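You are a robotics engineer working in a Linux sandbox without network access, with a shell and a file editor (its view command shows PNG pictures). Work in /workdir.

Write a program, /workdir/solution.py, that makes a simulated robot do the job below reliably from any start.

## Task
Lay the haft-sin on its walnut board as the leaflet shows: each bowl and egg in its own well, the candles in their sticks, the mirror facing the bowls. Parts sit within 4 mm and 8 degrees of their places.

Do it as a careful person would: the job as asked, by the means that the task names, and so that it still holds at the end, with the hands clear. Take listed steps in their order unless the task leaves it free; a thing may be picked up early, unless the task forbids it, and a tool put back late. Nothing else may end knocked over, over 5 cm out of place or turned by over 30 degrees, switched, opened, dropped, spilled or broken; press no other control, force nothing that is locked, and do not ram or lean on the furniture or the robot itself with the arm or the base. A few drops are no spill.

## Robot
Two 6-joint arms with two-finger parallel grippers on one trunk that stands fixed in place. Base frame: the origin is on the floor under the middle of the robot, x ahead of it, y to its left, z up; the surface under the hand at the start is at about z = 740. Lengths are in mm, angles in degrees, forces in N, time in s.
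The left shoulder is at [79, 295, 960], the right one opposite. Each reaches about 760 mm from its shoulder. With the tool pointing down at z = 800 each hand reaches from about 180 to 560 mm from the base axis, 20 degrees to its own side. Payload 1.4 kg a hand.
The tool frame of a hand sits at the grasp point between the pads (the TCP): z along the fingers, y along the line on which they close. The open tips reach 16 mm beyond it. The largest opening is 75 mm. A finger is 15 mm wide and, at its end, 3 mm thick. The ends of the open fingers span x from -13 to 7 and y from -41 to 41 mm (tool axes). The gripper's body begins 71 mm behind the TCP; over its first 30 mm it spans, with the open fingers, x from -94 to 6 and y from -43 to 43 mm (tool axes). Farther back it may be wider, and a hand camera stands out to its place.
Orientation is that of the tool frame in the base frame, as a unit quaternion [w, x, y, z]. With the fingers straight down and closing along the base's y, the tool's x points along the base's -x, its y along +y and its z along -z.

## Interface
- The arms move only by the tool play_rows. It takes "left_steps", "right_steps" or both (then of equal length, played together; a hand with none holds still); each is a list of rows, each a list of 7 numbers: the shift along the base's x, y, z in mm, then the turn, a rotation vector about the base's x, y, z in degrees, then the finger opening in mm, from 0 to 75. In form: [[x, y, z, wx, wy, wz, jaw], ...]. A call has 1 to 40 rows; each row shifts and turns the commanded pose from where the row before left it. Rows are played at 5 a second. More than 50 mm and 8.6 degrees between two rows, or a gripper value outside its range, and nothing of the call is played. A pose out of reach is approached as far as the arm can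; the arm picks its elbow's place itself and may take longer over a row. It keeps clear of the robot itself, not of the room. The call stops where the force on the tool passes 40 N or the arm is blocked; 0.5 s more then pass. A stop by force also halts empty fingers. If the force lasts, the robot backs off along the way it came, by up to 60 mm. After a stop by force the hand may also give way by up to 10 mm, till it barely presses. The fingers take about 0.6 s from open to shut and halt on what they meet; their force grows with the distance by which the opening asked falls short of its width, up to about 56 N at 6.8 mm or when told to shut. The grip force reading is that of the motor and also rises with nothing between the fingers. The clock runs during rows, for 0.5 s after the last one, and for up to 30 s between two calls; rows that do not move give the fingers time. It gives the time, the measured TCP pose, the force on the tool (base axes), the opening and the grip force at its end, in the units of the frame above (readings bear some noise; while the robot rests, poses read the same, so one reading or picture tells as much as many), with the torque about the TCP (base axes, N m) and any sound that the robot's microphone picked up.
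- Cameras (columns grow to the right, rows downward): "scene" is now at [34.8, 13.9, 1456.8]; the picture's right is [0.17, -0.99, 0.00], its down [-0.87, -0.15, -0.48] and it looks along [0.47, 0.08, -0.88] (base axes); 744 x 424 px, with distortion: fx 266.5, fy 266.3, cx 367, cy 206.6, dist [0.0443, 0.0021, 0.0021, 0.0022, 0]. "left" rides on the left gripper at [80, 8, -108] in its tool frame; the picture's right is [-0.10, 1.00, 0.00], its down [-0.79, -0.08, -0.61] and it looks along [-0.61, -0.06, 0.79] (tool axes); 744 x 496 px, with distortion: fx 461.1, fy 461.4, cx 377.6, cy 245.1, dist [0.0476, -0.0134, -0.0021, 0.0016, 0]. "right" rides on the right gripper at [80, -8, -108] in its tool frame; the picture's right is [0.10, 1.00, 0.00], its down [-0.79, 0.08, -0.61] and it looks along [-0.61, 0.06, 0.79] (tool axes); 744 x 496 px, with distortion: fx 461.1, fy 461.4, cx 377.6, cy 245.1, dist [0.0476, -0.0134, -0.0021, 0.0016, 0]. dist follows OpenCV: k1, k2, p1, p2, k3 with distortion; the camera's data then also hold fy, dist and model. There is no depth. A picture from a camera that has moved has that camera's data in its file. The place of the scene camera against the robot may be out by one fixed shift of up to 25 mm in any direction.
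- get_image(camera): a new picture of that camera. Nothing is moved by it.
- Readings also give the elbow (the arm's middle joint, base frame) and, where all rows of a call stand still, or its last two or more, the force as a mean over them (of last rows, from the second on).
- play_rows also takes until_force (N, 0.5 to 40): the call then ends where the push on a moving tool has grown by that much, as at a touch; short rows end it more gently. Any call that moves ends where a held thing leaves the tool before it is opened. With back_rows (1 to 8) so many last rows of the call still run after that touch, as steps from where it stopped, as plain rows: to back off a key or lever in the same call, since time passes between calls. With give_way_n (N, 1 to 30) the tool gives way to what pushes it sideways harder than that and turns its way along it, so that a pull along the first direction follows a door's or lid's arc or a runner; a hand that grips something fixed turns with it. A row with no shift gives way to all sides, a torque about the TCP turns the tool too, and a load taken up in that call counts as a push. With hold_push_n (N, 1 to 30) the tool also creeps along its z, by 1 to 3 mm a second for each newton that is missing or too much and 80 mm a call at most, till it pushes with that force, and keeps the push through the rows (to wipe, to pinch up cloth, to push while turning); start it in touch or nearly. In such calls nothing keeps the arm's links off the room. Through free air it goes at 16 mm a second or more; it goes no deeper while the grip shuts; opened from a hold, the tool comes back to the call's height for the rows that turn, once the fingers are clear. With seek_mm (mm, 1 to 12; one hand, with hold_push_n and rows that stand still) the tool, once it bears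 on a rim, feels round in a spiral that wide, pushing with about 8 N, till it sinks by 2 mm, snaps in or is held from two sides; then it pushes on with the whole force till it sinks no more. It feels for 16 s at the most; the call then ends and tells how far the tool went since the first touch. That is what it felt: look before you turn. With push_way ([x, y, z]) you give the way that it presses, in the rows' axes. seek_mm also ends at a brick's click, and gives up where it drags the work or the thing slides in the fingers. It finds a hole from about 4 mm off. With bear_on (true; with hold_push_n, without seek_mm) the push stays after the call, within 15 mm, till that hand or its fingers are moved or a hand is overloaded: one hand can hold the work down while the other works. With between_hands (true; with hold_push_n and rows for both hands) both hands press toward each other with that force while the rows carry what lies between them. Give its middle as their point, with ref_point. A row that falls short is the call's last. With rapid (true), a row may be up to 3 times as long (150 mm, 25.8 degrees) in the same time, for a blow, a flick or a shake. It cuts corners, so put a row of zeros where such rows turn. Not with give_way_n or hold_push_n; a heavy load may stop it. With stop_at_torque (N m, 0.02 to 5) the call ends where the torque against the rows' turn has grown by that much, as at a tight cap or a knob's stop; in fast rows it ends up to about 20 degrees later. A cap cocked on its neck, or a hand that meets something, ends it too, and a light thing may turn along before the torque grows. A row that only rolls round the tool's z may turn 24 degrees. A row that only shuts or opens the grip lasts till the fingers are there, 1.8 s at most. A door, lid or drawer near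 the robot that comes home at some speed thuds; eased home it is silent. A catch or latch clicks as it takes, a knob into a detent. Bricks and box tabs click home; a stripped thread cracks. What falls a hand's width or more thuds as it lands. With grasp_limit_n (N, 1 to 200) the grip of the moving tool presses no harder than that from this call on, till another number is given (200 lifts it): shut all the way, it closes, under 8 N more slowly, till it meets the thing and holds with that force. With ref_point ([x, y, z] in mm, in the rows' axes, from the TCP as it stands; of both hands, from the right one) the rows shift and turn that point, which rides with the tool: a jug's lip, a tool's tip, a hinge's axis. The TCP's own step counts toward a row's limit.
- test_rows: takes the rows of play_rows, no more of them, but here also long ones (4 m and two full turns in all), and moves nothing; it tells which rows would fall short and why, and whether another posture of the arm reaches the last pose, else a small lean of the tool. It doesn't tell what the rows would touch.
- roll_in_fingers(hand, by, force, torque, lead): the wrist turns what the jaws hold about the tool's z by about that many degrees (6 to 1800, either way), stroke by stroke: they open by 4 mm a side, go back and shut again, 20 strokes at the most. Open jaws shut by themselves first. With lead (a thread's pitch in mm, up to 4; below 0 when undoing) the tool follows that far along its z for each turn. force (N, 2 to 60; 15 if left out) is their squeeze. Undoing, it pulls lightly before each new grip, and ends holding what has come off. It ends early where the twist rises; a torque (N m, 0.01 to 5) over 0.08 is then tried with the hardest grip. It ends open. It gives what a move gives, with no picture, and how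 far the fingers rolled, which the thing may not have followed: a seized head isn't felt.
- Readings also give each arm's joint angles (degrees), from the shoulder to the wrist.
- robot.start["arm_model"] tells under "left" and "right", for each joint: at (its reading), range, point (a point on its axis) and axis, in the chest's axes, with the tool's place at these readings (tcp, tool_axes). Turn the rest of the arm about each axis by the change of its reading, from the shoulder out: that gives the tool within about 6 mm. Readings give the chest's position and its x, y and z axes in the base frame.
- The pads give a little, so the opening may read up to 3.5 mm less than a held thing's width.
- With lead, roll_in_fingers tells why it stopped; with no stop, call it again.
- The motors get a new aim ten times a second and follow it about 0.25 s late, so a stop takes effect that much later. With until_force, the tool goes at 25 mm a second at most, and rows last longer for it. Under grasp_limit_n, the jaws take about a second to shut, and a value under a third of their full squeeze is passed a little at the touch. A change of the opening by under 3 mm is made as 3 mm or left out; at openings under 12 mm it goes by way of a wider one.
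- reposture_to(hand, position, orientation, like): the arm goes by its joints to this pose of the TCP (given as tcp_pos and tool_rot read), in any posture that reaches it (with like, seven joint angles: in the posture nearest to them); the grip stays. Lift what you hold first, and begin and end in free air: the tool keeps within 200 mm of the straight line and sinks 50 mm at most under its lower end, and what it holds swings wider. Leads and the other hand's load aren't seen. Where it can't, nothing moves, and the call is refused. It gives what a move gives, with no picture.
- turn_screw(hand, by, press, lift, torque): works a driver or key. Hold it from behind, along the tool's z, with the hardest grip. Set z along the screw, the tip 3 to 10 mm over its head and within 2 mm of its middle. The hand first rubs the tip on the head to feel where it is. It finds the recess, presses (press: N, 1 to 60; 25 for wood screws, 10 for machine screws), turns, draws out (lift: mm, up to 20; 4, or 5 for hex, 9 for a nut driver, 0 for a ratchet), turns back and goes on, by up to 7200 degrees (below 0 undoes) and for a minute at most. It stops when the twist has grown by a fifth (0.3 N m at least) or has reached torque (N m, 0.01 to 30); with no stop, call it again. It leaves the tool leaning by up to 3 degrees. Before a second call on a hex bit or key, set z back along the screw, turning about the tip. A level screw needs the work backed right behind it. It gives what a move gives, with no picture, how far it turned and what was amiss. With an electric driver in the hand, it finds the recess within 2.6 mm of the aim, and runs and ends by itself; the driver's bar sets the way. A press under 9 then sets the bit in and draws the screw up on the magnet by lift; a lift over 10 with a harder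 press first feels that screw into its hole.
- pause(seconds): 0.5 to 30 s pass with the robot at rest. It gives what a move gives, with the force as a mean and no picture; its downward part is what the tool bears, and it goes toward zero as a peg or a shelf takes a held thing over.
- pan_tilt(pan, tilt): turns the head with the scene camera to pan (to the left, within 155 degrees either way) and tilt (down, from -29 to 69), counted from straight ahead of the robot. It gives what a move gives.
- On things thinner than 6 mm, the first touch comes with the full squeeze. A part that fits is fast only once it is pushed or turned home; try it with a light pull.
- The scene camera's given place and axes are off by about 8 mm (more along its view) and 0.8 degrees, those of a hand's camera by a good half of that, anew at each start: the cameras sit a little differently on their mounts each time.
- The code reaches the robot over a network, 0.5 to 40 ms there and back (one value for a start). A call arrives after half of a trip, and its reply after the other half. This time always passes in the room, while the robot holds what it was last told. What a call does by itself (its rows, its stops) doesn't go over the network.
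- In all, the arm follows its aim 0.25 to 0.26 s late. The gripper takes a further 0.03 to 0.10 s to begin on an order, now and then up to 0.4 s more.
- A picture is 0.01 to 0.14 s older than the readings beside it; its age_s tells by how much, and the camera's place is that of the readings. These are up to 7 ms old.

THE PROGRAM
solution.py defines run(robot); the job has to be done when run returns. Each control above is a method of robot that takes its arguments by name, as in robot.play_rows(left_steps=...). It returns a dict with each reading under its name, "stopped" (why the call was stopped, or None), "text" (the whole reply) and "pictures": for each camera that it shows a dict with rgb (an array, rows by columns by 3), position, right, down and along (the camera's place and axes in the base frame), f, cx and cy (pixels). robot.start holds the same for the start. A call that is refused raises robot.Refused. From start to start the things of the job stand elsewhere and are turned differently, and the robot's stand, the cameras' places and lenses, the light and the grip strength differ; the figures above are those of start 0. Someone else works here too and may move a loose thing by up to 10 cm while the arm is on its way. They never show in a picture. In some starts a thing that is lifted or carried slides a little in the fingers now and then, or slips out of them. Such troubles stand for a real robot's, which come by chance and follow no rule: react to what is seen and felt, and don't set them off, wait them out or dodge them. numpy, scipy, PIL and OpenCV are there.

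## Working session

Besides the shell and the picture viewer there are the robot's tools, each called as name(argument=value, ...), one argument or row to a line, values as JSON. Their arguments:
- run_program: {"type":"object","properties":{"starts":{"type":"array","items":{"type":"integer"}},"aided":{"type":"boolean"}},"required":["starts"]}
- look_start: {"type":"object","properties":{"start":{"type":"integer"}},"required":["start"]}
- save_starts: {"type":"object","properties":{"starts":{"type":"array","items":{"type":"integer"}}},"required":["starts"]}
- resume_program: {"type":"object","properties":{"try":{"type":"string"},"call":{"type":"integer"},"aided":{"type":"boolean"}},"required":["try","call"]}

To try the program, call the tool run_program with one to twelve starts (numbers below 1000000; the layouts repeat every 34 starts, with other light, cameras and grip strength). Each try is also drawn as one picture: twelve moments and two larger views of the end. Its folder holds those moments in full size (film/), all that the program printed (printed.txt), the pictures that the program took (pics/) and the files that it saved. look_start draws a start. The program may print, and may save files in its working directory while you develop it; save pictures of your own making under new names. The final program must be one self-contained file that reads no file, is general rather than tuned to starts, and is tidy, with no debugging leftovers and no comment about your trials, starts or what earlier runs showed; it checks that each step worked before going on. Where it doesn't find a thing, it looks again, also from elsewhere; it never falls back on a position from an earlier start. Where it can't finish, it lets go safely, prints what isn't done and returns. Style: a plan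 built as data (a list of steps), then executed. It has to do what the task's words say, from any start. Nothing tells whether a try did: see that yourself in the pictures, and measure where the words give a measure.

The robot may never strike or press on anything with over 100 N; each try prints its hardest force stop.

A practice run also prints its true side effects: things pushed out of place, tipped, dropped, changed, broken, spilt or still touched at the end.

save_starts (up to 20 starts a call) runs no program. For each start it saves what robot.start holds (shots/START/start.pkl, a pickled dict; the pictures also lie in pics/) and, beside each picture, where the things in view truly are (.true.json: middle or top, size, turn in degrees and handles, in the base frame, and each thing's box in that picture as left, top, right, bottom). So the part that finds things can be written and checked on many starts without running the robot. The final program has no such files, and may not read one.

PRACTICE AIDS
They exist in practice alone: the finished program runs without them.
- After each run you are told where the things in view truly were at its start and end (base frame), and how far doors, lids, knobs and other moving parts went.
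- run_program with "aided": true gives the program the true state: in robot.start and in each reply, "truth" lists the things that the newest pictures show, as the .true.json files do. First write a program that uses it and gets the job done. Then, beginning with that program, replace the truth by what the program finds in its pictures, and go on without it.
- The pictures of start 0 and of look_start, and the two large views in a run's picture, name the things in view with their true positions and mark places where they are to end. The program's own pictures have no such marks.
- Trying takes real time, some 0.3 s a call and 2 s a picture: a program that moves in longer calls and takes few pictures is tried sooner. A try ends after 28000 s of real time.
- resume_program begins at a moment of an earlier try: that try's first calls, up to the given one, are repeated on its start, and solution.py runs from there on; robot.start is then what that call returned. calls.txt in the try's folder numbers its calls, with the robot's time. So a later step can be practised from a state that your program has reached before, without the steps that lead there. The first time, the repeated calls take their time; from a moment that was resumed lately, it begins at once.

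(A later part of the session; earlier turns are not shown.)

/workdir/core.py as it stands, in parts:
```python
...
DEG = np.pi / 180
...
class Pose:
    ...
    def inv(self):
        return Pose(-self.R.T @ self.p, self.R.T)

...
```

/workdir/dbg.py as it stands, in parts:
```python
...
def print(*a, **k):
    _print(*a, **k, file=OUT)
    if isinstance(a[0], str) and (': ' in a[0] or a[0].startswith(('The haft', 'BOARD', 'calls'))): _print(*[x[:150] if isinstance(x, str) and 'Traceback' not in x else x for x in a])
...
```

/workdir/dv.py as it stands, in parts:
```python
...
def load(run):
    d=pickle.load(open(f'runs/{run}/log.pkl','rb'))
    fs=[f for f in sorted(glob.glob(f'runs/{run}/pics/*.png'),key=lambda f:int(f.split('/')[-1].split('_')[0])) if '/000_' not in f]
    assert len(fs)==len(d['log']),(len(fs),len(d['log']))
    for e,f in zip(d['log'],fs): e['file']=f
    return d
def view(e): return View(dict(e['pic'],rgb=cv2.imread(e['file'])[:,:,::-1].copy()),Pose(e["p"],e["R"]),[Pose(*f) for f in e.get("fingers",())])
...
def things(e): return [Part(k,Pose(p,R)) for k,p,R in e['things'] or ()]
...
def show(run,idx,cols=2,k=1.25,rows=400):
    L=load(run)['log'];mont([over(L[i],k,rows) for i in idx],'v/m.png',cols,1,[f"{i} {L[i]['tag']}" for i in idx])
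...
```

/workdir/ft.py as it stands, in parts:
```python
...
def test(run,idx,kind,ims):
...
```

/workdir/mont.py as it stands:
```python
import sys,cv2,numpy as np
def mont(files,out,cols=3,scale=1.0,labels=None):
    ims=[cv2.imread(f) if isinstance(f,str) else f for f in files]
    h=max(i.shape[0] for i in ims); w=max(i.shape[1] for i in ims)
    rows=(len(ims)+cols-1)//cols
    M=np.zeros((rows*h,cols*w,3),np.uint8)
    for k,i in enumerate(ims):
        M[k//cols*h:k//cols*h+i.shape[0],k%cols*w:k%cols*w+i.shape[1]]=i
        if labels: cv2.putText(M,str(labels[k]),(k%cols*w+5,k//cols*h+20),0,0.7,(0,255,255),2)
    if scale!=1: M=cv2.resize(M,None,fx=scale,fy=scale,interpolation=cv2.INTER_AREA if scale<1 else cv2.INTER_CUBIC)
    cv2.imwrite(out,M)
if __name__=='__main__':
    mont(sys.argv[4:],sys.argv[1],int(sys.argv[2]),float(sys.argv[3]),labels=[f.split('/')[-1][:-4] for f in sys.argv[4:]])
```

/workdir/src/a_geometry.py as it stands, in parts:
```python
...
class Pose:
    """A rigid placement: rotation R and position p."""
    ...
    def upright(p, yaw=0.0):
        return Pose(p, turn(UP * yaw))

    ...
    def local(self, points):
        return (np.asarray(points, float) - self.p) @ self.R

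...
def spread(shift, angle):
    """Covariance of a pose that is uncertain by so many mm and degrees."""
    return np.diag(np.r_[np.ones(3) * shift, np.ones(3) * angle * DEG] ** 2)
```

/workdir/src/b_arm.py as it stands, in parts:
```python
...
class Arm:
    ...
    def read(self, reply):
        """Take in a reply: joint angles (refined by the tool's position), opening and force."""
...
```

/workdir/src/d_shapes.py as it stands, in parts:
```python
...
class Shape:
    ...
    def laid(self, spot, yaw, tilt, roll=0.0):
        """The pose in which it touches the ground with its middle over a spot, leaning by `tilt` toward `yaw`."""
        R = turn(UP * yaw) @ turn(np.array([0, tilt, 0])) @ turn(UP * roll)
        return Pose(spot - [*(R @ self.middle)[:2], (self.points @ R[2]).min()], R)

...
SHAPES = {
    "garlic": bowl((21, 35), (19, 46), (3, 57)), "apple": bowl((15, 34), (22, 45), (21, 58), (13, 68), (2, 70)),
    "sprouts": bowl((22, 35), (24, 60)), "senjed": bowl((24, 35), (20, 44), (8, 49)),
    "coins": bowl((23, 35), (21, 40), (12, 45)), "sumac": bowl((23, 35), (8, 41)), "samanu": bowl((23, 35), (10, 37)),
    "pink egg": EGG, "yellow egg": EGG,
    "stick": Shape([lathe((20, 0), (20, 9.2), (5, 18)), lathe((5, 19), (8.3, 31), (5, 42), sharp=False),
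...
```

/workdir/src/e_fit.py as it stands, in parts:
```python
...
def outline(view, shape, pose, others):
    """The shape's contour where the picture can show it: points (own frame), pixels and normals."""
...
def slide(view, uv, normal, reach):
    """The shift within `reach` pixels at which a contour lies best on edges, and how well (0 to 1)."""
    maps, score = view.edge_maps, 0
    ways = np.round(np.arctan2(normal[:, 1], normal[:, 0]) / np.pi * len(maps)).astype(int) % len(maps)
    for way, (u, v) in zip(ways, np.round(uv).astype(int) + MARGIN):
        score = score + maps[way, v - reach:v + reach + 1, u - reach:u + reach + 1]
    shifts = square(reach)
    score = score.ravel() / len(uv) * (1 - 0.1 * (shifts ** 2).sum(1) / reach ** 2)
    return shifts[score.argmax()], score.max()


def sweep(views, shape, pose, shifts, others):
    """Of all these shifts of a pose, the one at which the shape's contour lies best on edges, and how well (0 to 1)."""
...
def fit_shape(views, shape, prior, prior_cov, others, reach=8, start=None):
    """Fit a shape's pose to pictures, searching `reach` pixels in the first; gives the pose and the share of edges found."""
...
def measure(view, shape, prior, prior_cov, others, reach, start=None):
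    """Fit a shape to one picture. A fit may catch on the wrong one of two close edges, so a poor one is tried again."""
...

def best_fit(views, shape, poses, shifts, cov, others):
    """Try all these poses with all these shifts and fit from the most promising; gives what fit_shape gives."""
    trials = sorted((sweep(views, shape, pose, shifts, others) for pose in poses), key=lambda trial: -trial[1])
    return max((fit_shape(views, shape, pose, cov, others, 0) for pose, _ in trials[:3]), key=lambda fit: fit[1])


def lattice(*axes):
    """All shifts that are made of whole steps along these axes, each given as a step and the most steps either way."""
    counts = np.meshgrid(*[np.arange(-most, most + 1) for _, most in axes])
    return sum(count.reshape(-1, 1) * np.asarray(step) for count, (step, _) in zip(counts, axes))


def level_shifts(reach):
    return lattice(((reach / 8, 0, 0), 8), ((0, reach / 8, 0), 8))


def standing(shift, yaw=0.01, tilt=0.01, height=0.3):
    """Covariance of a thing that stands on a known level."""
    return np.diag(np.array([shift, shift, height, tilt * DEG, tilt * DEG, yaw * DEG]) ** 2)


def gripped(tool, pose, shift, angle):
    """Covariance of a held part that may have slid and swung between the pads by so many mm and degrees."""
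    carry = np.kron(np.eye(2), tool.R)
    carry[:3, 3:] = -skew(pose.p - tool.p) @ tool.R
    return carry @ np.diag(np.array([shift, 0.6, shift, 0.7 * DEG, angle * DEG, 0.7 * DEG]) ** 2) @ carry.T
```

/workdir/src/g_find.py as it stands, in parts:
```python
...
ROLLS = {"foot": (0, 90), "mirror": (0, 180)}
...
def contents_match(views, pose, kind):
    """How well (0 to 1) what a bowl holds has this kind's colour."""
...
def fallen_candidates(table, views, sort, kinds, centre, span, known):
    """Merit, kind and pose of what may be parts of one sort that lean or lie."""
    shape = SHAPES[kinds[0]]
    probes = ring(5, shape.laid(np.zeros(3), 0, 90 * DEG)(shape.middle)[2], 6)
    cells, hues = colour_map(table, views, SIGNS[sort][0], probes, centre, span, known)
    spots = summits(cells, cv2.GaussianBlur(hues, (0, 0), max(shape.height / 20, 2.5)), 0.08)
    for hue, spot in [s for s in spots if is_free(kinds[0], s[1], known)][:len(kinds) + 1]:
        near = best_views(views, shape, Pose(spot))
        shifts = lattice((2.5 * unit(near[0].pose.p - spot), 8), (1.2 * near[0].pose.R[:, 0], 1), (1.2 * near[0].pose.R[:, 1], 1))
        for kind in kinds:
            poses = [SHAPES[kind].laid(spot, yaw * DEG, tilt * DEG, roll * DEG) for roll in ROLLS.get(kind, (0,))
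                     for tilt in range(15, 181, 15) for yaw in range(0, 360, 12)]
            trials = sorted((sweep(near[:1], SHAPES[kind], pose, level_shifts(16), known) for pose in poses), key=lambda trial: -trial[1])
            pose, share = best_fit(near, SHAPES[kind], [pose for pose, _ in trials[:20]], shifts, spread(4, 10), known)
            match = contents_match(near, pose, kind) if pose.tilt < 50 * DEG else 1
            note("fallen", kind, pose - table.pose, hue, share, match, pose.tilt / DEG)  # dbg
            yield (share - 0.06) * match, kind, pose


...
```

```bash
cd /workdir; export OMP_NUM_THREADS=1; python3 - <<'E'
f='src/g_find.py';s=open(f).read()
a=s.index("            poses = [SHAPES[kind].laid(");b=s.index("            match = contents_match(near, pose, kind) if")
s=s[:a]+'''            poses = [SHAPES[kind].laid(spot, yaw * DEG, tilt * DEG, roll * DEG) for roll in ROLLS.get(kind, (0,))
                     for tilt in range(10, 181, 10) for yaw in np.arange(0, 360, 10 / max(np.sin(tilt * DEG), 0.3))]
            poses = [fit_shape(near[:1], SHAPES[kind], pose, spread(4, 10), known, 0)[0]
                     for pose in likeliest(near[:1], SHAPES[kind], poses, level_shifts(14), known)[:15]]
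            pose, share = best_fit(near, SHAPES[kind], poses, shifts, spread(4, 10), known)
'''+s[b:]
open(f,'w').write(s)
f='src/e_fit.py';s=open(f).read()
a=s.index("def best_fit(");b=s.index("def lattice(")
s=s[:a]+'''def likeliest(views, shape, poses, shifts, others):
    """These poses, each with its best shift, the most promising first."""
    return [pose for pose, _ in sorted((sweep(views, shape, pose, shifts, others) for pose in poses), key=lambda trial: -trial[1])]


def best_fit(views, shape, poses, shifts, cov, others):
    """Try all these poses with all these shifts and fit from the most promising; gives what fit_shape gives."""
    fits = [fit_shape(views, shape, pose, cov, others, 0) for pose in likeliest(views, shape, poses, shifts, others)[:3]]
    return max(fits, key=lambda fit: fit[1])


'''+s[b:]
open(f,'w').write(s)
E
python3 - <<'E'
from ft import *
ims=[]
test('018_start104',[212,195,118],'apple',ims)
test('018_start104',[212],'apple',ims)
test('018_start104',[218],'apple',ims)
test('018_start104',[218,260,258],'apple',ims)
test('018_start104',[240,239,241],'coins',ims)
test('018_start104',[189,185,183],'yellow egg',ims)
test('018_start102',[99,101,102],'pink egg',ims)
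mont(ims[:12],'v/m.png',4,.75)
E
```

```text
    fallen apple [-115.68  213.42   -2.65] 0.43 0.53 1.0 68.92
018_start104 [212, 195, 118] apple true [-89. 215.   8.] 106 found [(array([-83.16, 216.47,   9.94]), 69, np.float64(0.47))] 2s
    fallen apple [-43.67 203.85  13.3 ] 0.33 0.42 1.0 98.11
018_start104 [212] apple true [-89. 215.   8.] 106 found [] 2s
    fallen apple [-74.87 223.64  14.28] 0.26 0.35 1.0 105.57
018_start104 [218] apple true [-61. 217.   8.] 90 found [] 2s
    fallen apple [ 95.63 379.12 -31.77] 0.43 0.68 0.0 14.15
    fallen apple [-85.55 202.44   5.99] 0.38 0.57 1.0 85.53
018_start104 [218, 260, 258] apple true [-61. 217.   8.] 90 found [(array([-55.36, 219.94,   8.72]), 86, np.float64(0.51))] 4s
    fallen coins [ 89.59 392.53  25.17] 0.74 0.87 1.0 159.54
    fallen coins [-28.99 233.58   7.97] 0.48 0.85 1.0 90.42
018_start104 [240, 239, 241] coins true [ 87. 385.   4.] 158 found [(array([ 88.71, 384.71,   4.09]), 160, np.float64(0.81))] 4s
    fallen yellow egg [  -2.9  -183.32   -9.28] 0.32 0.73 1.0 80.53
018_start104 [189, 185, 183] yellow egg true [ -32. -190.   -4.] 81 found [(array([ -33.35, -189.64,   -4.09]), 81, np.float64(0.67))] 3s
    candidate pink egg [  8.86 134.32  -3.68] 0.73 0.52 1.0
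    fallen pink egg [ 12.52 144.57  -3.47] 0.42 0.66 1.0 14.27
018_start102 [99, 101, 102] pink egg true [  8. 137.  26.] 16 found [(array([ 10.73, 137.01,  27.08]), 14, np.float64(0.6))] 3s
```

```bash
cd /workdir; export OMP_NUM_THREADS=1; python3 - <<'E'
f='src/g_find.py';s=open(f).read()
a=s.index("            poses = [fit_shape(near[:1]");b=s.index("            pose, share = best_fit(near, SHAPES[kind], poses, shifts")
s=s[:a]+'''            poses.sort(key=lambda pose: -slide(near[0], *outline(near[0], SHAPES[kind], pose, known)[1:], 45)[1])
            poses = [fit_shape(near[:1], SHAPES[kind], pose, standing(15, 8, 8, 4), known, 45)[0] for pose in poses[:15]]
'''+s[b:]
open(f,'w').write(s)
f='src/e_fit.py';s=open(f).read()
a=s.index("def likeliest(");b=s.index("def lattice(")
s=s[:a]+'''def best_fit(views, shape, poses, shifts, cov, others):
    """Try all these poses with all these shifts and fit from the most promising; gives what fit_shape gives."""
    trials = sorted((sweep(views, shape, pose, shifts, others) for pose in poses), key=lambda trial: -trial[1])
    return max((fit_shape(views, shape, pose, cov, others, 0) for pose, _ in trials[:3]), key=lambda fit: fit[1])


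'''+s[b:]
s=s.replace("    maps, score = view.edge_maps, 0\n","    maps, score = view.edge_maps, np.zeros((2 * reach + 1,) * 2, np.float32)\n")
s=s.replace("        score = score + maps[way, v - reach:v + reach + 1, u - reach:u + reach + 1]","        score += maps[way, v - reach:v + reach + 1, u - reach:u + reach + 1]")
s=s.replace("score.ravel() / len(uv) * (1 - 0.1","score.ravel() / (len(uv) + 30) * (1 - 0.1")
open(f,'w').write(s)
E
cat > t.py <<'E'
from ft import *
ims=[]
test('018_start104',[212,195,118],'apple',ims)
test('018_start104',[212],'apple',ims)
test('018_start104',[218],'apple',ims)
test('018_start104',[218,260,258],'apple',ims)
test('018_start104',[240,239,241],'coins',ims)
test('018_start104',[189,185,183],'yellow egg',ims)
test('018_start102',[99,101,102],'pink egg',ims)
test('018_start104',[87,88,89],'apple',ims)
mont(ims[:12],'v/m.png',4,.75)
E
python3 t.py
```

```text
    fallen apple [-55.57 218.24  17.52] 0.43 0.88 1.0 106.51
018_start104 [212, 195, 118] apple true [-89. 215.   8.] 106 found [(array([-89.03, 215.78,   7.57]), 107, np.float64(0.82))] 2s
    fallen apple [-53.74 218.08  15.7 ] 0.33 0.82 1.0 106.52
018_start104 [212] apple true [-89. 215.   8.] 106 found [(array([-87.19, 215.4 ,   5.75]), 107, np.float64(0.76))] 2s
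    fallen apple [-29.17 234.38   6.79] 0.26 0.69 1.0 88.56
018_start104 [218] apple true [-61. 217.   8.] 90 found [(array([-59.57, 217.06,   7.67]), 89, np.float64(0.63))] 2s
    fallen apple [ 95.62 377.11 -28.4 ] 0.43 0.66 0.0 19.81
    fallen apple [-29.87 233.32   8.18] 0.38 0.85 1.0 90.45
018_start104 [218, 260, 258] apple true [-61. 217.   8.] 90 found [(array([-60.8 , 216.96,   7.9 ]), 90, np.float64(0.79))] 3s
    fallen coins [ 89.34 392.49  25.39] 0.74 0.89 1.0 159.45
    fallen coins [-29.02 233.65   8.04] 0.48 0.84 1.0 90.45
018_start104 [240, 239, 241] coins true [ 87. 385.   4.] 158 found [(array([ 88.5 , 384.64,   4.32]), 159, np.float64(0.83))] 3s
    fallen yellow egg [  -2.92 -183.29   -9.3 ] 0.32 0.73 1.0 80.5
018_start104 [189, 185, 183] yellow egg true [ -32. -190.   -4.] 81 found [(array([ -33.36, -189.61,   -4.1 ]), 80, np.float64(0.67))] 2s
    candidate pink egg [  8.86 134.32  -3.68] 0.73 0.52 1.0
    fallen pink egg [  3.63 144.97  -4.52] 0.42 0.83 1.0 16.02
018_start102 [99, 101, 102] pink egg true [  8. 137.  26.] 16 found [(array([  7.82, 137.35,  25.78]), 16, np.float64(0.77))] 3s
    fallen apple [-55.53 218.25  17.37] 0.41 0.83 1.0 106.2
018_start104 [87, 88, 89] apple true [-89. 215.   8.] 106 found [(array([-89.04, 215.61,   7.6 ]), 106, np.float64(0.77))] 2s
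```

```bash
cd /workdir; python3 - <<'E'
import glob,re,collections
C=collections.Counter()
for f in glob.glob('runs/018_*/log.txt'):
    if '110' in f: continue
    for l in open(f):
        m=re.match(r'#\d+ c\d+ (aim|pick|carry_out) ([a-z ]+?)\s*(\[.*)?$',l)
        if m: C[m[1],m[2],bool(m[3])]+=1
for k in sorted(C):
    if not k[2]: print(k,C[k],C[k[0],k[1],True])
E
grep -h "^seat " runs/018_start1{02,04,07,08,15,20,26}/log.txt | awk '{print $2,$NF}' | sort | awk '{a[$1]=a[$1]" "$2} END{for(k in a)print k,substr(a[k],1,200)}'; grep -h "^seated" runs/018_start1{07,08,15,20,26}/log.txt | awk '{print $2,$NF}' | sort | awk '{a[$1]=a[$1]" "$2} END{for(k in a)print k,substr(a[k],1,100)}'; grep -A32 "== left candle" runs/018_start107/log.txt | cut -c1-110 | tail -22;  grep -A60 "== left candle" runs/018_start107/log.txt | cut -c1-110 | tail -28
```

```text
('aim', 'candle', False) 14 25
('aim', 'mirror', False) 16 10
('aim', 'pink egg', False) 2 29
('aim', 'stick', False) 6 136
('aim', 'yellow egg', False) 6 25
('carry_out', 'candle', False) 6 8
('carry_out', 'mirror', False) 4 3
('carry_out', 'pink egg', False) 1 12
('carry_out', 'stick', False) 1 13
('carry_out', 'yellow egg', False) 3 8
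('pick', 'candle', False) 26 2
('pick', 'coins', False) 6 8
('pick', 'foot', False) 10 15
('pick', 'garlic', False) 1 14
('pick', 'mirror', False) 14 0
('pick', 'pink egg', False) 11 33
('pick', 'samanu', False) 12 4
('pick', 'senjed', False) 12 2
('pick', 'sprouts', False) 14 0
('pick', 'stick', False) 24 11
('pick', 'sumac', False) 14 0
('pick', 'yellow egg', False) 7 17
foot  0.0 0.0 0.0 0.0 0.0 0.0 0.0 0.0 0.0 0.0 0.0 0.0 0.0 0.0 0.0 0.0 0.0 0.0 0.6 0.62 0.76 0.88 0.9 0.92 0.92 0.94 0.94 0.94 0.95 0.96 0.96 0.97 0.98 0.98 0.98 1.0
stick  0.0 0.0 0.0 0.0 0.55 0.6 0.62 0.64 0.65 0.66 0.68 0.7 0.71 0.71 0.71 0.71 0.72 0.74 0.74 0.74 0.75 0.79 0.79 0.79 0.79 0.79 0.8 0.81 0.82 0.83 0.83 0.84 0.85 0.87 0.87 0.87 0.88 0.9 0.9 0.9 0.91 0.92
mirror  0.88 0.88 0.88 0.88 0.89 0.9 0.92 0.93 0.94 0.96
senjed  0.84 0.95 0.95 0.95 0.96 0.96 0.97 0.98 0.98 0.99
apple  0.87 0.88 0.89 0.89 0.91 0.93 0.93 0.94 0.95 0.97
yellow  0.56 0.69 0.72 0.75 0.76 0.76 0.76 0.77 0.78 0.81 0.82 0.85 0.85 0.86
foot  0.68 0.71 0.78 0.79 0.89 0.89 0.9 0.94 0.95 0.97 0.98 0.98 0.98 0.99
pink  0.7 0.71 0.77 0.83 0.85 0.85 0.86 0.87 0.87 0.9 0.9 0.91 0.92
sprouts  0.84 0.88 0.91 0.91 0.91 0.92 0.92 0.92 0.94 0.95
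samanu  0.89 0.94 0.94 0.95 0.96 0.96 0.98 0.98 0.98 0.98 0.99
garlic  0.93 0.93 0.94 0.95 0.95 0.95 0.95 0.95 0.97 0.98
coins  0.87 0.88 0.89 0.93 0.94 0.95 0.95 0.95 0.96 0.97
candle  0.0 0.0 0.0 0.0 0.0 0.0 0.92 0.95 0.96 0.96 0.96 0.98 0.98 0.98 0.98 0.99 0.99 0.99 1.0 1.0 1.0 1.0
sumac  0.92 0.95 0.95 0.95 0.96 0.96 0.97 0.97 0.97 0.98
stick  0.62 0.65 0.67 0.73 0.73 0.75 0.75 0.77 0.77 0.78 0.79 0.79 0.8 0.81 0.82 0.82 0.82 0.83 0.85 0.85 
hold candle [-0.1  0.1  0.3] [-0.1 -0.8  0. ] 0.92
seat stick [-1.   1.3  0.2] [-0.  -0.1 -0. ] 0.93
aim left candle [-0.1 -0.9 -1.1] [-0.1 -1.   0. ] 1.16
#77 c334 aim candle
hold candle [-0.3  0.   0.4] [-0.  -0.7  0. ] 0.95
seat stick [-1.1  0.8 -0.2] [-0.  -0.1 -0. ] 0.97
aim left candle [0.5 0.6 0.4] [-0.2 -1.3  0.1] 1.03
  lower  [1.4 0.6 3.4] [-0.3 -1.6  0.1] 0.0 -3.6 0.1 1.4
  lower  [1.1 0.6 2.3] [-0.2 -1.5  0.1] 0.0 -2.0 0.9 1.2
  lower  [ 0.6  0.8 -0.6] [-0.2 -1.2  0.1] 0.0 -1.7 1.5 0.9
  lower  [ 0.5  0.9 -1.1] [-0.2 -1.1  0.1] 1.84 -2.3 0.1 1.3
  lower  [ 0.5  0.8 -1.1] [-0.2 -1.1  0.1] 4.25 -2.4 0.2 3.1
  lower  [ 0.6  0.7 -1.2] [-0.2 -1.1  0.2] 6.42 -3.4 0.2 3.0
  lower  [ 2.4  0.5 -5. ] [-0.2 -1.2  0.2] 2.83 -1.9 0.3 1.8
  press  [ 2.5 -0.5  8.1] [-0.3 -1.4  0. ] 2.59 -2.6 -0.4 3.5
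  press  [ 2.2 -0.5  7.8] [-0.3 -1.3  0. ] 4.85 -1.3 -0.4 2.9
  press  [ 2.1 -0.4  6. ] [-0.3 -1.2  0. ] 5.58 -1.8 -0.2 3.6
  press  [ 2.2 -0.2  5.1] [-0.3 -1.2  0.1] 6.37 -1.6 0.0 3.9
  press  [ 2.3 -0.2  3.1] [-0.2 -1.1  0.1] 6.64 -2.6 0.9 3.9
  press  [ 2.3 -0.3  1.7] [-0.2 -1.   0.1] 7.85 -1.7 0.9 3.3
  press  [ 2.4 -0.3 -0.1] [-0.2 -0.9  0. ] 8.34 -1.3 -0.6 4.5
  press  [ 2.6 -0.3 -2.2] [-0.2 -0.9  0. ] 8.43 -2.3 0.1 5.5
  press  [ 2.7 -0.3 -2.8] [-0.2 -0.9  0.1] 10.62 -2.1 0.1 5.3
  press  [ 2.7 -0.4 -2.9] [-0.2 -0.9  0. ] 13.58 -1.8 0.4 5.8
  press  [ 3.5 -0.6 -3. ] [-0.2 -1.   0. ] 16.46 -2.5 0.7 5.4
  press  [ 3.6 -0.6 -3.2] [-0.2 -1.   0. ] 19.44 -2.5 0.0 7.3
  press  [ 3.7 -0.7 -3.3] [-0.3 -1.1  0. ] 22.46 -3.1 1.3 7.6
  press  [ 3.8 -0.7 -3.4] [-0.2 -1.1  0. ] 25.4 -3.6 -0.2 9.4
  press  [ 3.8 -0.7 -3.5] [-0.3 -1.1  0. ] 28.43 -3.3 0.7 11.4
  press  [ 3.9 -0.8 -3.6] [-0.3 -1.1  0. ] 31.5 -3.8 -0.4 10.8
  press  [ 3.9 -0.7 -3.7] [-0.2 -1.1  0. ] 34.55 -4.1 0.6 12.0
#78 c359 standoff 
hold candle [ 0.3  0.  -0.4] [-0.   0.5  0. ] 1.0
seat stick [ 0.3  1.2 -1.5] [-0.  0. -0.] 0.66
pressed left candle [ 3.2 -0.8 -2.4] [0. 0. 0.] 0.62
#79 c363 carry_out candle
seated? candle [ 0.9  0.5 -1.9] [ 0.2  0.2 -0. ] 1.0
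== right candle candle right 35 right candle 2
#80 c366 pick candle
refit candle [ 5.9 -0.1  0.2] [-0.  0.  0.] 1.0
grasp candle [ 0.5  0.4 -1. ] [ 0.1 -0.6 -0.2] 1.47 15.0
#81 c372 pick candle
gripped candle [-0.5  0.1 -1.7] [ 0.7 -0.2 -0.5] 0.94
#82 c375 aim candle [-0.4  0.3  0.5] [0.2 0.1 0.1] 71.0
hold candle [ 1.8 -0.1 -1.7] [-0.   0.8  0.1] 1.0
seat stick [ 0.2 -0.3  1. ] [ 0. -0. -0.] 0.83
aim right candle [-6.7  2.1  7.3] [-0.3  1.4  0.4] 8.74
#83 c382 aim candle [-0.5 -0.2 -0.1] [0.  0.2 0. ] 67.0
hold candle [ 0.3  0.1 -0.2] [-0.2 -0.1  0.2] 0.94
seat stick [0.4 0.  0.9] [ 0. -0. -0.] 0.75
```

```bash
cd /workdir; for r in 102 104 107 108 115 120 126; do echo "-- $r"; awk '/^== mirror/{p=1} /^== apple/{p=0} p' runs/018_start$r/log.txt | grep "^==\|^pressed\|^seat\|^aim" | cut -c1-90 | awk '/^seat /{s=s" "$NF; next} /^aim/{a=a" "$NF; next} {print $0, (a? "| aims"a" | seat"s:""); a="";s=""}'; done; grep -h -B3 "seated? candle.* 0.0$" runs/018_start1*/log.txt | head -30
```

```text
-- 102
== mirror mirror right 45 mirror 5 
pressed mirror [-0.3  0.3 -0.2] [0. 0. 0.] 1.48 | aims 8.91 2.4 1.11 | seat 0.98 0.9 0.92 0.76
seated? mirror [ 1.   1.7 -0.3] [ 0.1 -0.4 -0.1] 0.89 
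-- 104
== mirror yellow egg right 15 stopover 0 
pressed stopover [3.4 0.7 2.1] [0. 0. 0.] 5.0 | aims 6.57 2.79 | seat
seated? yellow egg [ 1.6 -0.1  0.6] [0. 0. 0.] 0.72 
== mirror pink egg right 15 stopover 0 
pressed stopover [ 1.8 -0.7  1.7] [0. 0. 0.] 4.4 | aims 8.26 2.36 | seat
seated? pink egg [ 0.5 -0.9  0.5] [-0.  0.  0.] 0.76 
== mirror mirror right 65 mirror 17 
pressed mirror [-0.2  0.8 -2.4] [0. 0. 0.] 0.12 | aims 4.17 1.03 | seat 0.0 0.0 0.62
seated? mirror [-0.3  1.1 -0.4] [-0.   0.6  0.3] 0.92 
-- 107
== mirror yellow egg right 15 stopover 0 
pressed stopover [ 0.1  2.  -0.4] [0. 0. 0.] 2.75 | aims 7.85 2.24 | seat
seated? yellow egg [-0.7  1.8 -0.7] [-0. -0.  0.] 0.81 
== mirror mirror right 55 mirror 17 
pressed mirror [ 0.4 -2.9 14.8] [0. 0. 0.] 2.66 | aims 7.0 0.74 | seat 0.0 0.0 1.0
pressed mirror [-1.  -0.7 13.6] [0. 0. 0.] 5.1 | aims 3.8 0.77 | seat 0.0 0.0 0.0
pressed mirror [ 2.9  4.2 14.7] [0. 0. 0.] 2.08 | aims 6.85 1.71 1.57 1.02 | seat 0.0 0.0 0.0 0.0 0.0
pressed mirror [-1.   0.6 -0.4] [0. 0. 0.] 1.33 | aims 3.98 0.91 | seat 0.0 0.0 0.95
seated? mirror [-1.1  1.7 -1. ] [0.1 0.2 0.2] 0.88 
-- 108
== mirror mirror right 30 mirror 2 
pressed mirror [-0.1  0.5 -0.1] [0. 0. 0.] 1.85 | aims 6.54 1.74 2.2 0.99 | seat 0.94 0.97 0.98 0.94 0.94
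seated? mirror [-0.9  0.9  0.2] [ 0.  -0.3 -0.3] 0.96 
-- 115
== mirror mirror right 35 mirror 2 
pressed mirror [ 0.1  0.3 -0.1] [0. 0. 0.] 1.6 | aims 10.67 3.26 1.14 | seat 0.92 0.98 0.96 0.96
seated? mirror [ 0.5  1.6 -0.2] [ 0.  -0.2 -0.2] 0.94 
-- 120
== mirror pink egg right 15 stopover 0 
pressed stopover [0.2 0.6 0.4] [0. 0. 0.] 3.69 | aims 5.99 2.52 | seat
seated? pink egg [-1.8 -1.  -0.3] [-0. -0. -0.] 0.7 
== mirror yellow egg right 15 stopover 0 
pressed stopover [ 0.3  0.  -2.9] [0. 0. 0.] 1.54 | aims 9.71 0.62 | seat
seated? yellow egg [-1.6 -0.1 -1.5] [ 0. -0. -0.] 0.76 
== mirror mirror right 65 mirror 18 
pressed mirror [-1.6  1.8 -2.6] [0. 0. 0.] 1.94 | aims 7.24 1.18 | seat 0.0 0.0 0.6
seated? mirror [-1.4  2.3 -1.7] [-0.   0.2 -0. ] 0.88 
-- 126
== mirror pink egg right 15 stopover 0 
pressed stopover [ 2.   0.6 -0.6] [0. 0. 0.] 2.47 | aims 6.27 2.24 | seat
seated? pink egg [ 0.8 -0.2 -0.3] [-0. -0. -0.] 0.71 
== mirror yellow egg right 15 stopover 0 
pressed stopover [5.1 0.9 0.7] [0. 0. 0.] 4.89 | aims 11.08 2.86 | seat
seated? yellow egg [2.9 0.3 0.4] [-0.  0.  0.] 0.76 
== mirror mirror right 65 mirror 16 
pressed mirror [-0.5  0.4 -0.1] [0. 0. 0.] 1.41 | aims 7.75 0.84 | seat 0.0 0.0 0.88
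seated? mirror [-1.   2.2 -1.2] [ 0.2  0.4 -0.1] 0.88 
seated? sumac [ 0.7 -0.7 -1.7] [-0.3 -0.2 -0. ] 0.97
seated? candle [ 1.3 -0.4  1.2] [-0.5 -0.7  0. ] 1.0
seated? mirror [0.  0.4 0. ] [-0.4 -0.   1.3] 0.89
seated? candle [0. 0. 0.] [0. 0. 0.] 0.0
--
seated? sumac [ 0.5 -0.7 -1.6] [-0.3 -0.1 -0. ] 0.96
seated? candle [ 1.1 -0.3  1.2] [-0.4 -0.5  0. ] 1.0
seated? mirror [-0.1  0.4  0.1] [-0.1 -0.2  1.2] 0.91
seated? candle [0. 0. 0.] [0. 0. 0.] 0.0
seated? candle [0. 0. 0.] [0. 0. 0.] 0.0
--
seated? apple [ 0.8 -1.3  0.3] [-0.3 -0.4 -0. ] 0.93
seated? sumac [ 0.6 -0.6 -1.3] [-0.4  0.   0. ] 0.97
seated? pink egg [-0.9  0.4  1.1] [ 0.2 -0.   0. ] 0.9
seated? candle [0. 0. 0.] [0. 0. 0.] 0.0
seated? candle [0. 0. 0.] [0. 0. 0.] 0.0
--
seated? stick [ 0.5 -0.4  0.9] [-0.3  0.2  0. ] 0.73
seated? candle [ 1.  0. -1.] [ 0.1  0.3 -0. ] 1.0
seated? yellow egg [ 0.3  0.4 -1. ] [-0.1  0.1 -0. ] 0.86
seated? candle [0. 0. 0.] [0. 0. 0.] 0.0
seated? candle [0. 0. 0.] [0. 0. 0.] 0.0
--
seated? stick [1.1 0.1 0.9] [ 0.6 -1.3  0. ] 0.79
seated? yellow egg [ 1.4 -0.5 -1.7] [-0.1 -1.2  0. ] 0.76
seated? samanu [ 2.6  1.  -0.5] [ 0.1 -0.1 -0. ] 0.96
seated? candle [0. 0. 0.] [0. 0. 0.] 0.0
seated? candle [0. 0. 0.] [0. 0. 0.] 0.0
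```

```bash
cd /workdir; export OMP_NUM_THREADS=1; python3 - <<'E'
from dv import *
L=load('018_start107')['log'];I=[i for i,e in enumerate(L) if e['load'] is not None and e['things'][e['load']][0]=='mirror'];print([(i,L[i]['tag'],L[i]['tracked']) for i in I])
show('018_start107',[I[2],I[3],I[5],I[6]],2,.9,496)
E
```

```text
[(95, 'pick mirror', False), (96, 'aim mirror', False), (97, 'aim mirror', False), (98, 'standoff ', False), (99, 'aim mirror', False), (100, 'aim mirror', False), (101, 'standoff ', False), (102, 'aim mirror', False), (103, 'aim mirror', False), (104, 'aim mirror', False), (105, 'aim mirror', False), (106, 'standoff ', False), (107, 'look_at ', True), (108, 'aim mirror', False), (109, 'aim mirror', False), (110, 'standoff ', False)]
```

View /workdir/v/m.png

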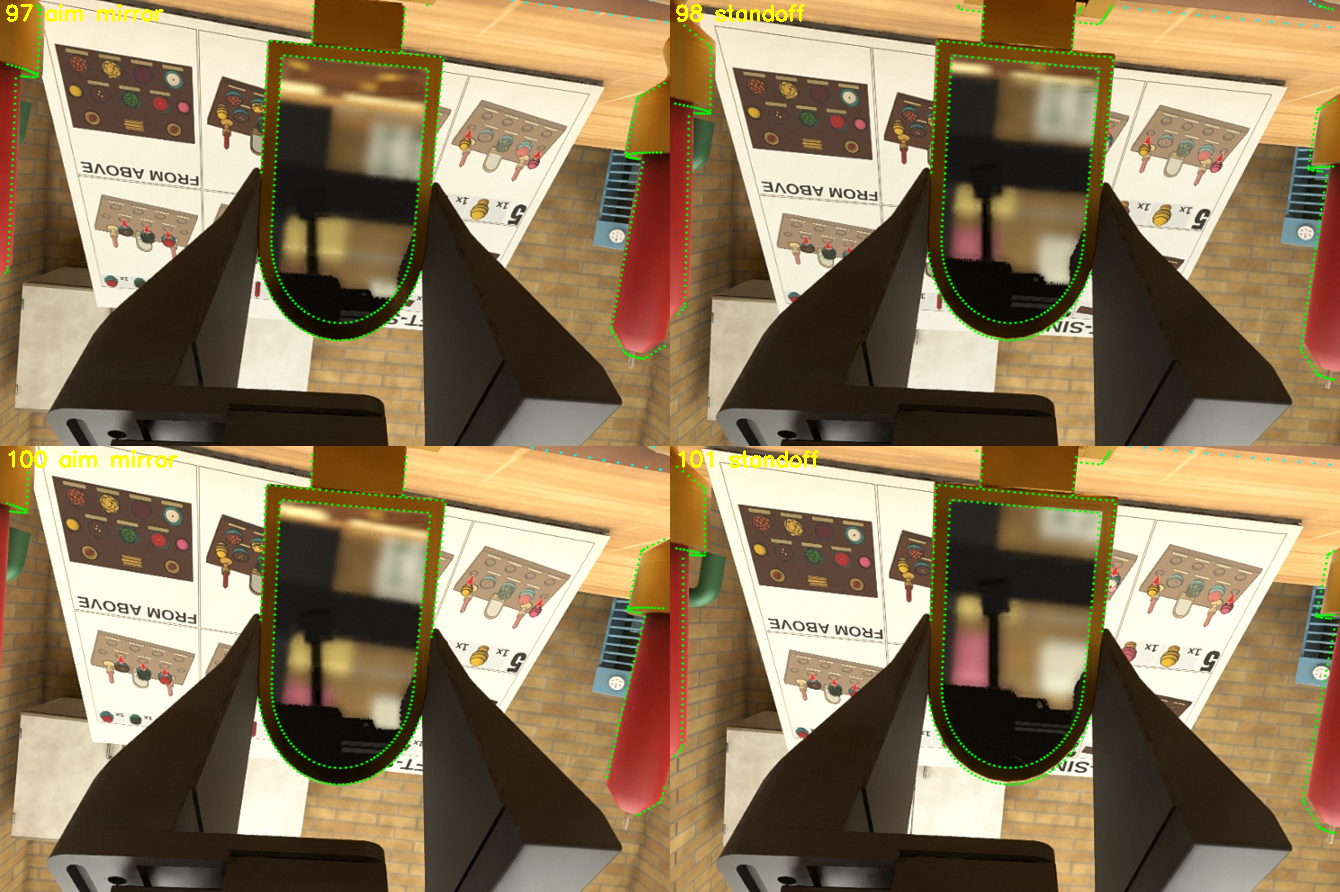

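```bash
cd /workdir; export OMP_NUM_THREADS=1; python3 - <<'E'
from dv import *
for r in (107,104,120,126,102,108,115):
  L=load('018_start%d'%r)['log'];I=[i for i,e in enumerate(L) if e['load'] is not None and e['things'][e['load']][0]=='mirror']
  B=[u for e in L[I[0]-30:I[0]] for u in e['truth'] if 'board' in u['name']][-1];Bt=Pose.upright(np.array(B['centre'])+[0,0,11],(B['yaw']+90)*DEG)
  F=[u for e in L[I[0]:I[-1]+3] for u in e['truth'] if 'foot' in u['name']][-1]
  print(r,'foot',Bt.local(F['centre']),F['yaw']-B['yaw'])
  for i in I[1:]:
    e=L[i];m=[u for u in e['truth'] if 'arched' in u['name']][0];b=Pose(*e['board']);tool=Pose(*e['tool']);t=things(e)[e['load']]
    v=view(e);p,s=measure(v,t.shape,t.pose,gripped(tool,t.pose,2,3),[],10);loc=b.inv()@p
    print('  ',i,e['tag'][:8],e['tracked'],'true',Bt.local(m['centre']).round(1),m['tilt'],m['yaw']-B['yaw'],'est',loc([0,0,57]).round(1),((loc-Pose())[3:]/DEG).round(1),'tab',loc.p.round(1))
E
```

```text
107 foot [83.04  1.55  4.  ] 1.0
   96 aim mirr False true [77.1  2.7 84. ] 0 1.0 est [78.4 -0.2 83.3] [-0.5  0.9  0.4] tab [77.6 -0.7 26.3]
   97 aim mirr False true [82.   1.6 79. ] 4 0.0 est [81.8  1.7 78.5] [-2.8 -1.4 -0.1] tab [83.2 -1.1 21.6]
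   98 standoff False true [85.  -0.5 72. ] 2 -1.0 est [84.  -0.2 70.5] [-1.2  2.4 -1.3] tab [81.6 -1.4 13.5]
   99 aim mirr False true [84.  -2.5 73. ] 3 -1.0 est [82.9 -1.8 73. ] [-1.8  3.1 -1.4] tab [79.8 -3.6 16.1]
   100 aim mirr False true [85.1  3.5 78. ] 5 1.0 est [83.8  3.3 78. ] [-4.6  0.6 -0.1] tab [83.2 -1.3 21.2]
   101 standoff False true [87.   0.5 72. ] 4 -1.0 est [85.7  1.  70.7] [-1.8  4.8 -2.6] tab [81.  -0.6 13.9]
   102 aim mirr False true [85.  -2.5 73. ] 5 -1.0 est [83.7 -1.3 72.7] [-2.6  5.6 -2.6] tab [78.1 -3.7 16.1]
   103 aim mirr False true [88.1  4.5 77. ] 6 1.0 est [86.3  4.6 77.2] [-5.5  2.2 -0.6] tab [84.2 -0.9 20.5]
   104 aim mirr False true [87.1  5.5 79. ] 4 1.0 est [86.3  4.8 78.7] [-4.6  1.4 -0.6] tab [84.9  0.2 21.9]
   105 aim mirr False true [87.1  4.5 79. ] 5 1.0 est [85.7  4.1 78.7] [-4.8  1.1 -0.4] tab [84.6 -0.7 21.9]
   106 standoff False true [88.1  6.5 73. ] 1 0.0 est [86.6  5.5 72. ] [-1.4  1.5 -1.7] tab [85.   4.1 15. ]
   107 look_at  True true [-122.4  -76.9  205. ] 46 41.0 est [-123.2  -77.   204.8] [-18.5  44.7  37.4] tab [-154.3 -105.3  166.3]
   108 aim mirr False true [83.  -0.4 86. ] 1 1.0 est [81.5 -0.8 85.5] [-0.6  0.8  0.1] tab [80.7 -1.4 28.5]
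   109 aim mirr False true [82.   0.6 79. ] 4 1.0 est [80.4  1.3 77.8] [-3.2 -1.1  0.1] tab [81.5 -1.9 20.9]
   110 standoff False true [83.   1.6 57. ] 0 1.0 est [81.9  1.7 56.4] [-0.1  1.3 -0.1] tab [80.6  1.6 -0.6]
104 foot [83.  1.  4.] 1.0
   81 aim mirr False true [79.  2. 82.] 2 3.0 est [79.6 -0.3 81.4] [-0.5 -0.4  0.7] tab [80.  -0.8 24.5]
   82 aim mirr False true [81.  2. 80.] 4 2.0 est [81.2  1.7 79.3] [-2.7 -1.7  0.4] tab [82.9 -0.9 22.3]
   83 standoff False true [82.  2. 57.] 1 1.0 est [82.1  1.2 55.7] [-0.1 -0.1 -0.4] tab [82.2  1.2 -1.3]
120 foot [82.05 -0.14  4.  ] 0.0
   185 aim mirr False true [77.   0.7 82. ] 1 0.0 est [77.2  0.6 80.7] [-1.   1.   0.7] tab [76.2 -0.4 23.7]
   186 aim mirr False true [83.1 -0.1 79. ] 3 0.0 est [81.9  1.2 79. ] [-2.9 -0.7  0.1] tab [82.7 -1.7 22.1]
   187 standoff False true [83.   0.9 57. ] 1 -1.0 est [82.6  1.9 56.1] [-0.4  1.9 -0.8] tab [80.7  1.5 -0.8]
126 foot [83.  2.  4.] 180.0
   79 aim mirr False true [77.  3. 82.] 1 1.0 est [77.5 -0.4 81.1] [-1.2  1.4  0.4] tab [76.1 -1.6 24.2]
   80 aim mirr False true [83.  2. 77.] 4 0.0 est [81.7  1.6 77.7] [-3.4 -1.  -0.3] tab [82.7 -1.7 20.8]
   81 standoff False true [84.  3. 57.] 1 0.0 est [82.5  1.4 56.4] [-0.9  1.1 -0.7] tab [81.4  0.5 -0.6]
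102 foot [83.  1.  4.] 0.0
   67 aim mirr True true [76.  2. 81.] 1 1.0 est [76.8  1.9 79.6] [-0.8  1.1  0.5] tab [75.7  1.1 22.7]
   68 aim mirr True true [83.  0. 79.] 3 0.0 est [82.2  0.4 79.1] [-2.4 -1.7 -0.2] tab [84.  -1.9 22.2]
   69 aim mirr True true [82.  2. 79.] 3 0.0 est [81.3  2.  79. ] [-2.2 -1.7 -0.2] tab [83.  -0.3 22.1]
   70 standoff True true [84.  3. 57.] 1 -1.0 est [83.3  2.4 57.1] [-1.1  0.9 -1.1] tab [82.4  1.3  0.2]
108 foot [81.01  0.41  4.  ] 0.0
   62 aim mirr True true [80.  -0.6 84. ] 1 1.0 est [80.1 -1.  84. ] [-0.1  0.8  0.4] tab [79.4 -1.1 27. ]
   63 aim mirr True true [83.   1.4 78. ] 3 0.0 est [82.1  1.6 78. ] [-2.6 -2.1  0.1] tab [84.2 -1.  21.1]
   64 aim mirr True true [80.   3.4 78. ] 3 0.0 est [79.5  2.7 77.7] [-2.7 -1.2  0.3] tab [80.7 -0.  20.7]
   65 aim mirr True true [83.   3.4 80. ] 3 0.0 est [81.9  2.7 80. ] [-2.8 -1.8  0.1] tab [83.7 -0.  23.1]
   66 standoff True true [83.   2.4 57. ] 2 0.0 est [82.5  1.5 57.3] [-1.1  1.5 -0.5] tab [81.   0.4  0.4]
115 foot [83.  2.  4.] 180.0
   79 aim mirr True true [78.  6. 89.] 0 1.0 est [78.8  3.8 87.7] [-0.1  0.9  0.8] tab [77.9  3.6 30.7]
   80 aim mirr True true [83.  1. 78.] 4 0.0 est [83.   0.3 78. ] [-3.4 -0.7 -0.6] tab [83.8 -3.1 21.1]
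   81 aim mirr True true [83.  5. 79.] 4 1.0 est [82.6  3.5 78.7] [-3.5 -1.2  0. ] tab [83.8  0.  21.8]
   82 standoff True true [83.  3. 57.] 1 0.0 est [82.5  2.7 57.3] [-1.5  0.5 -0.7] tab [82.   1.2  0.3]
```

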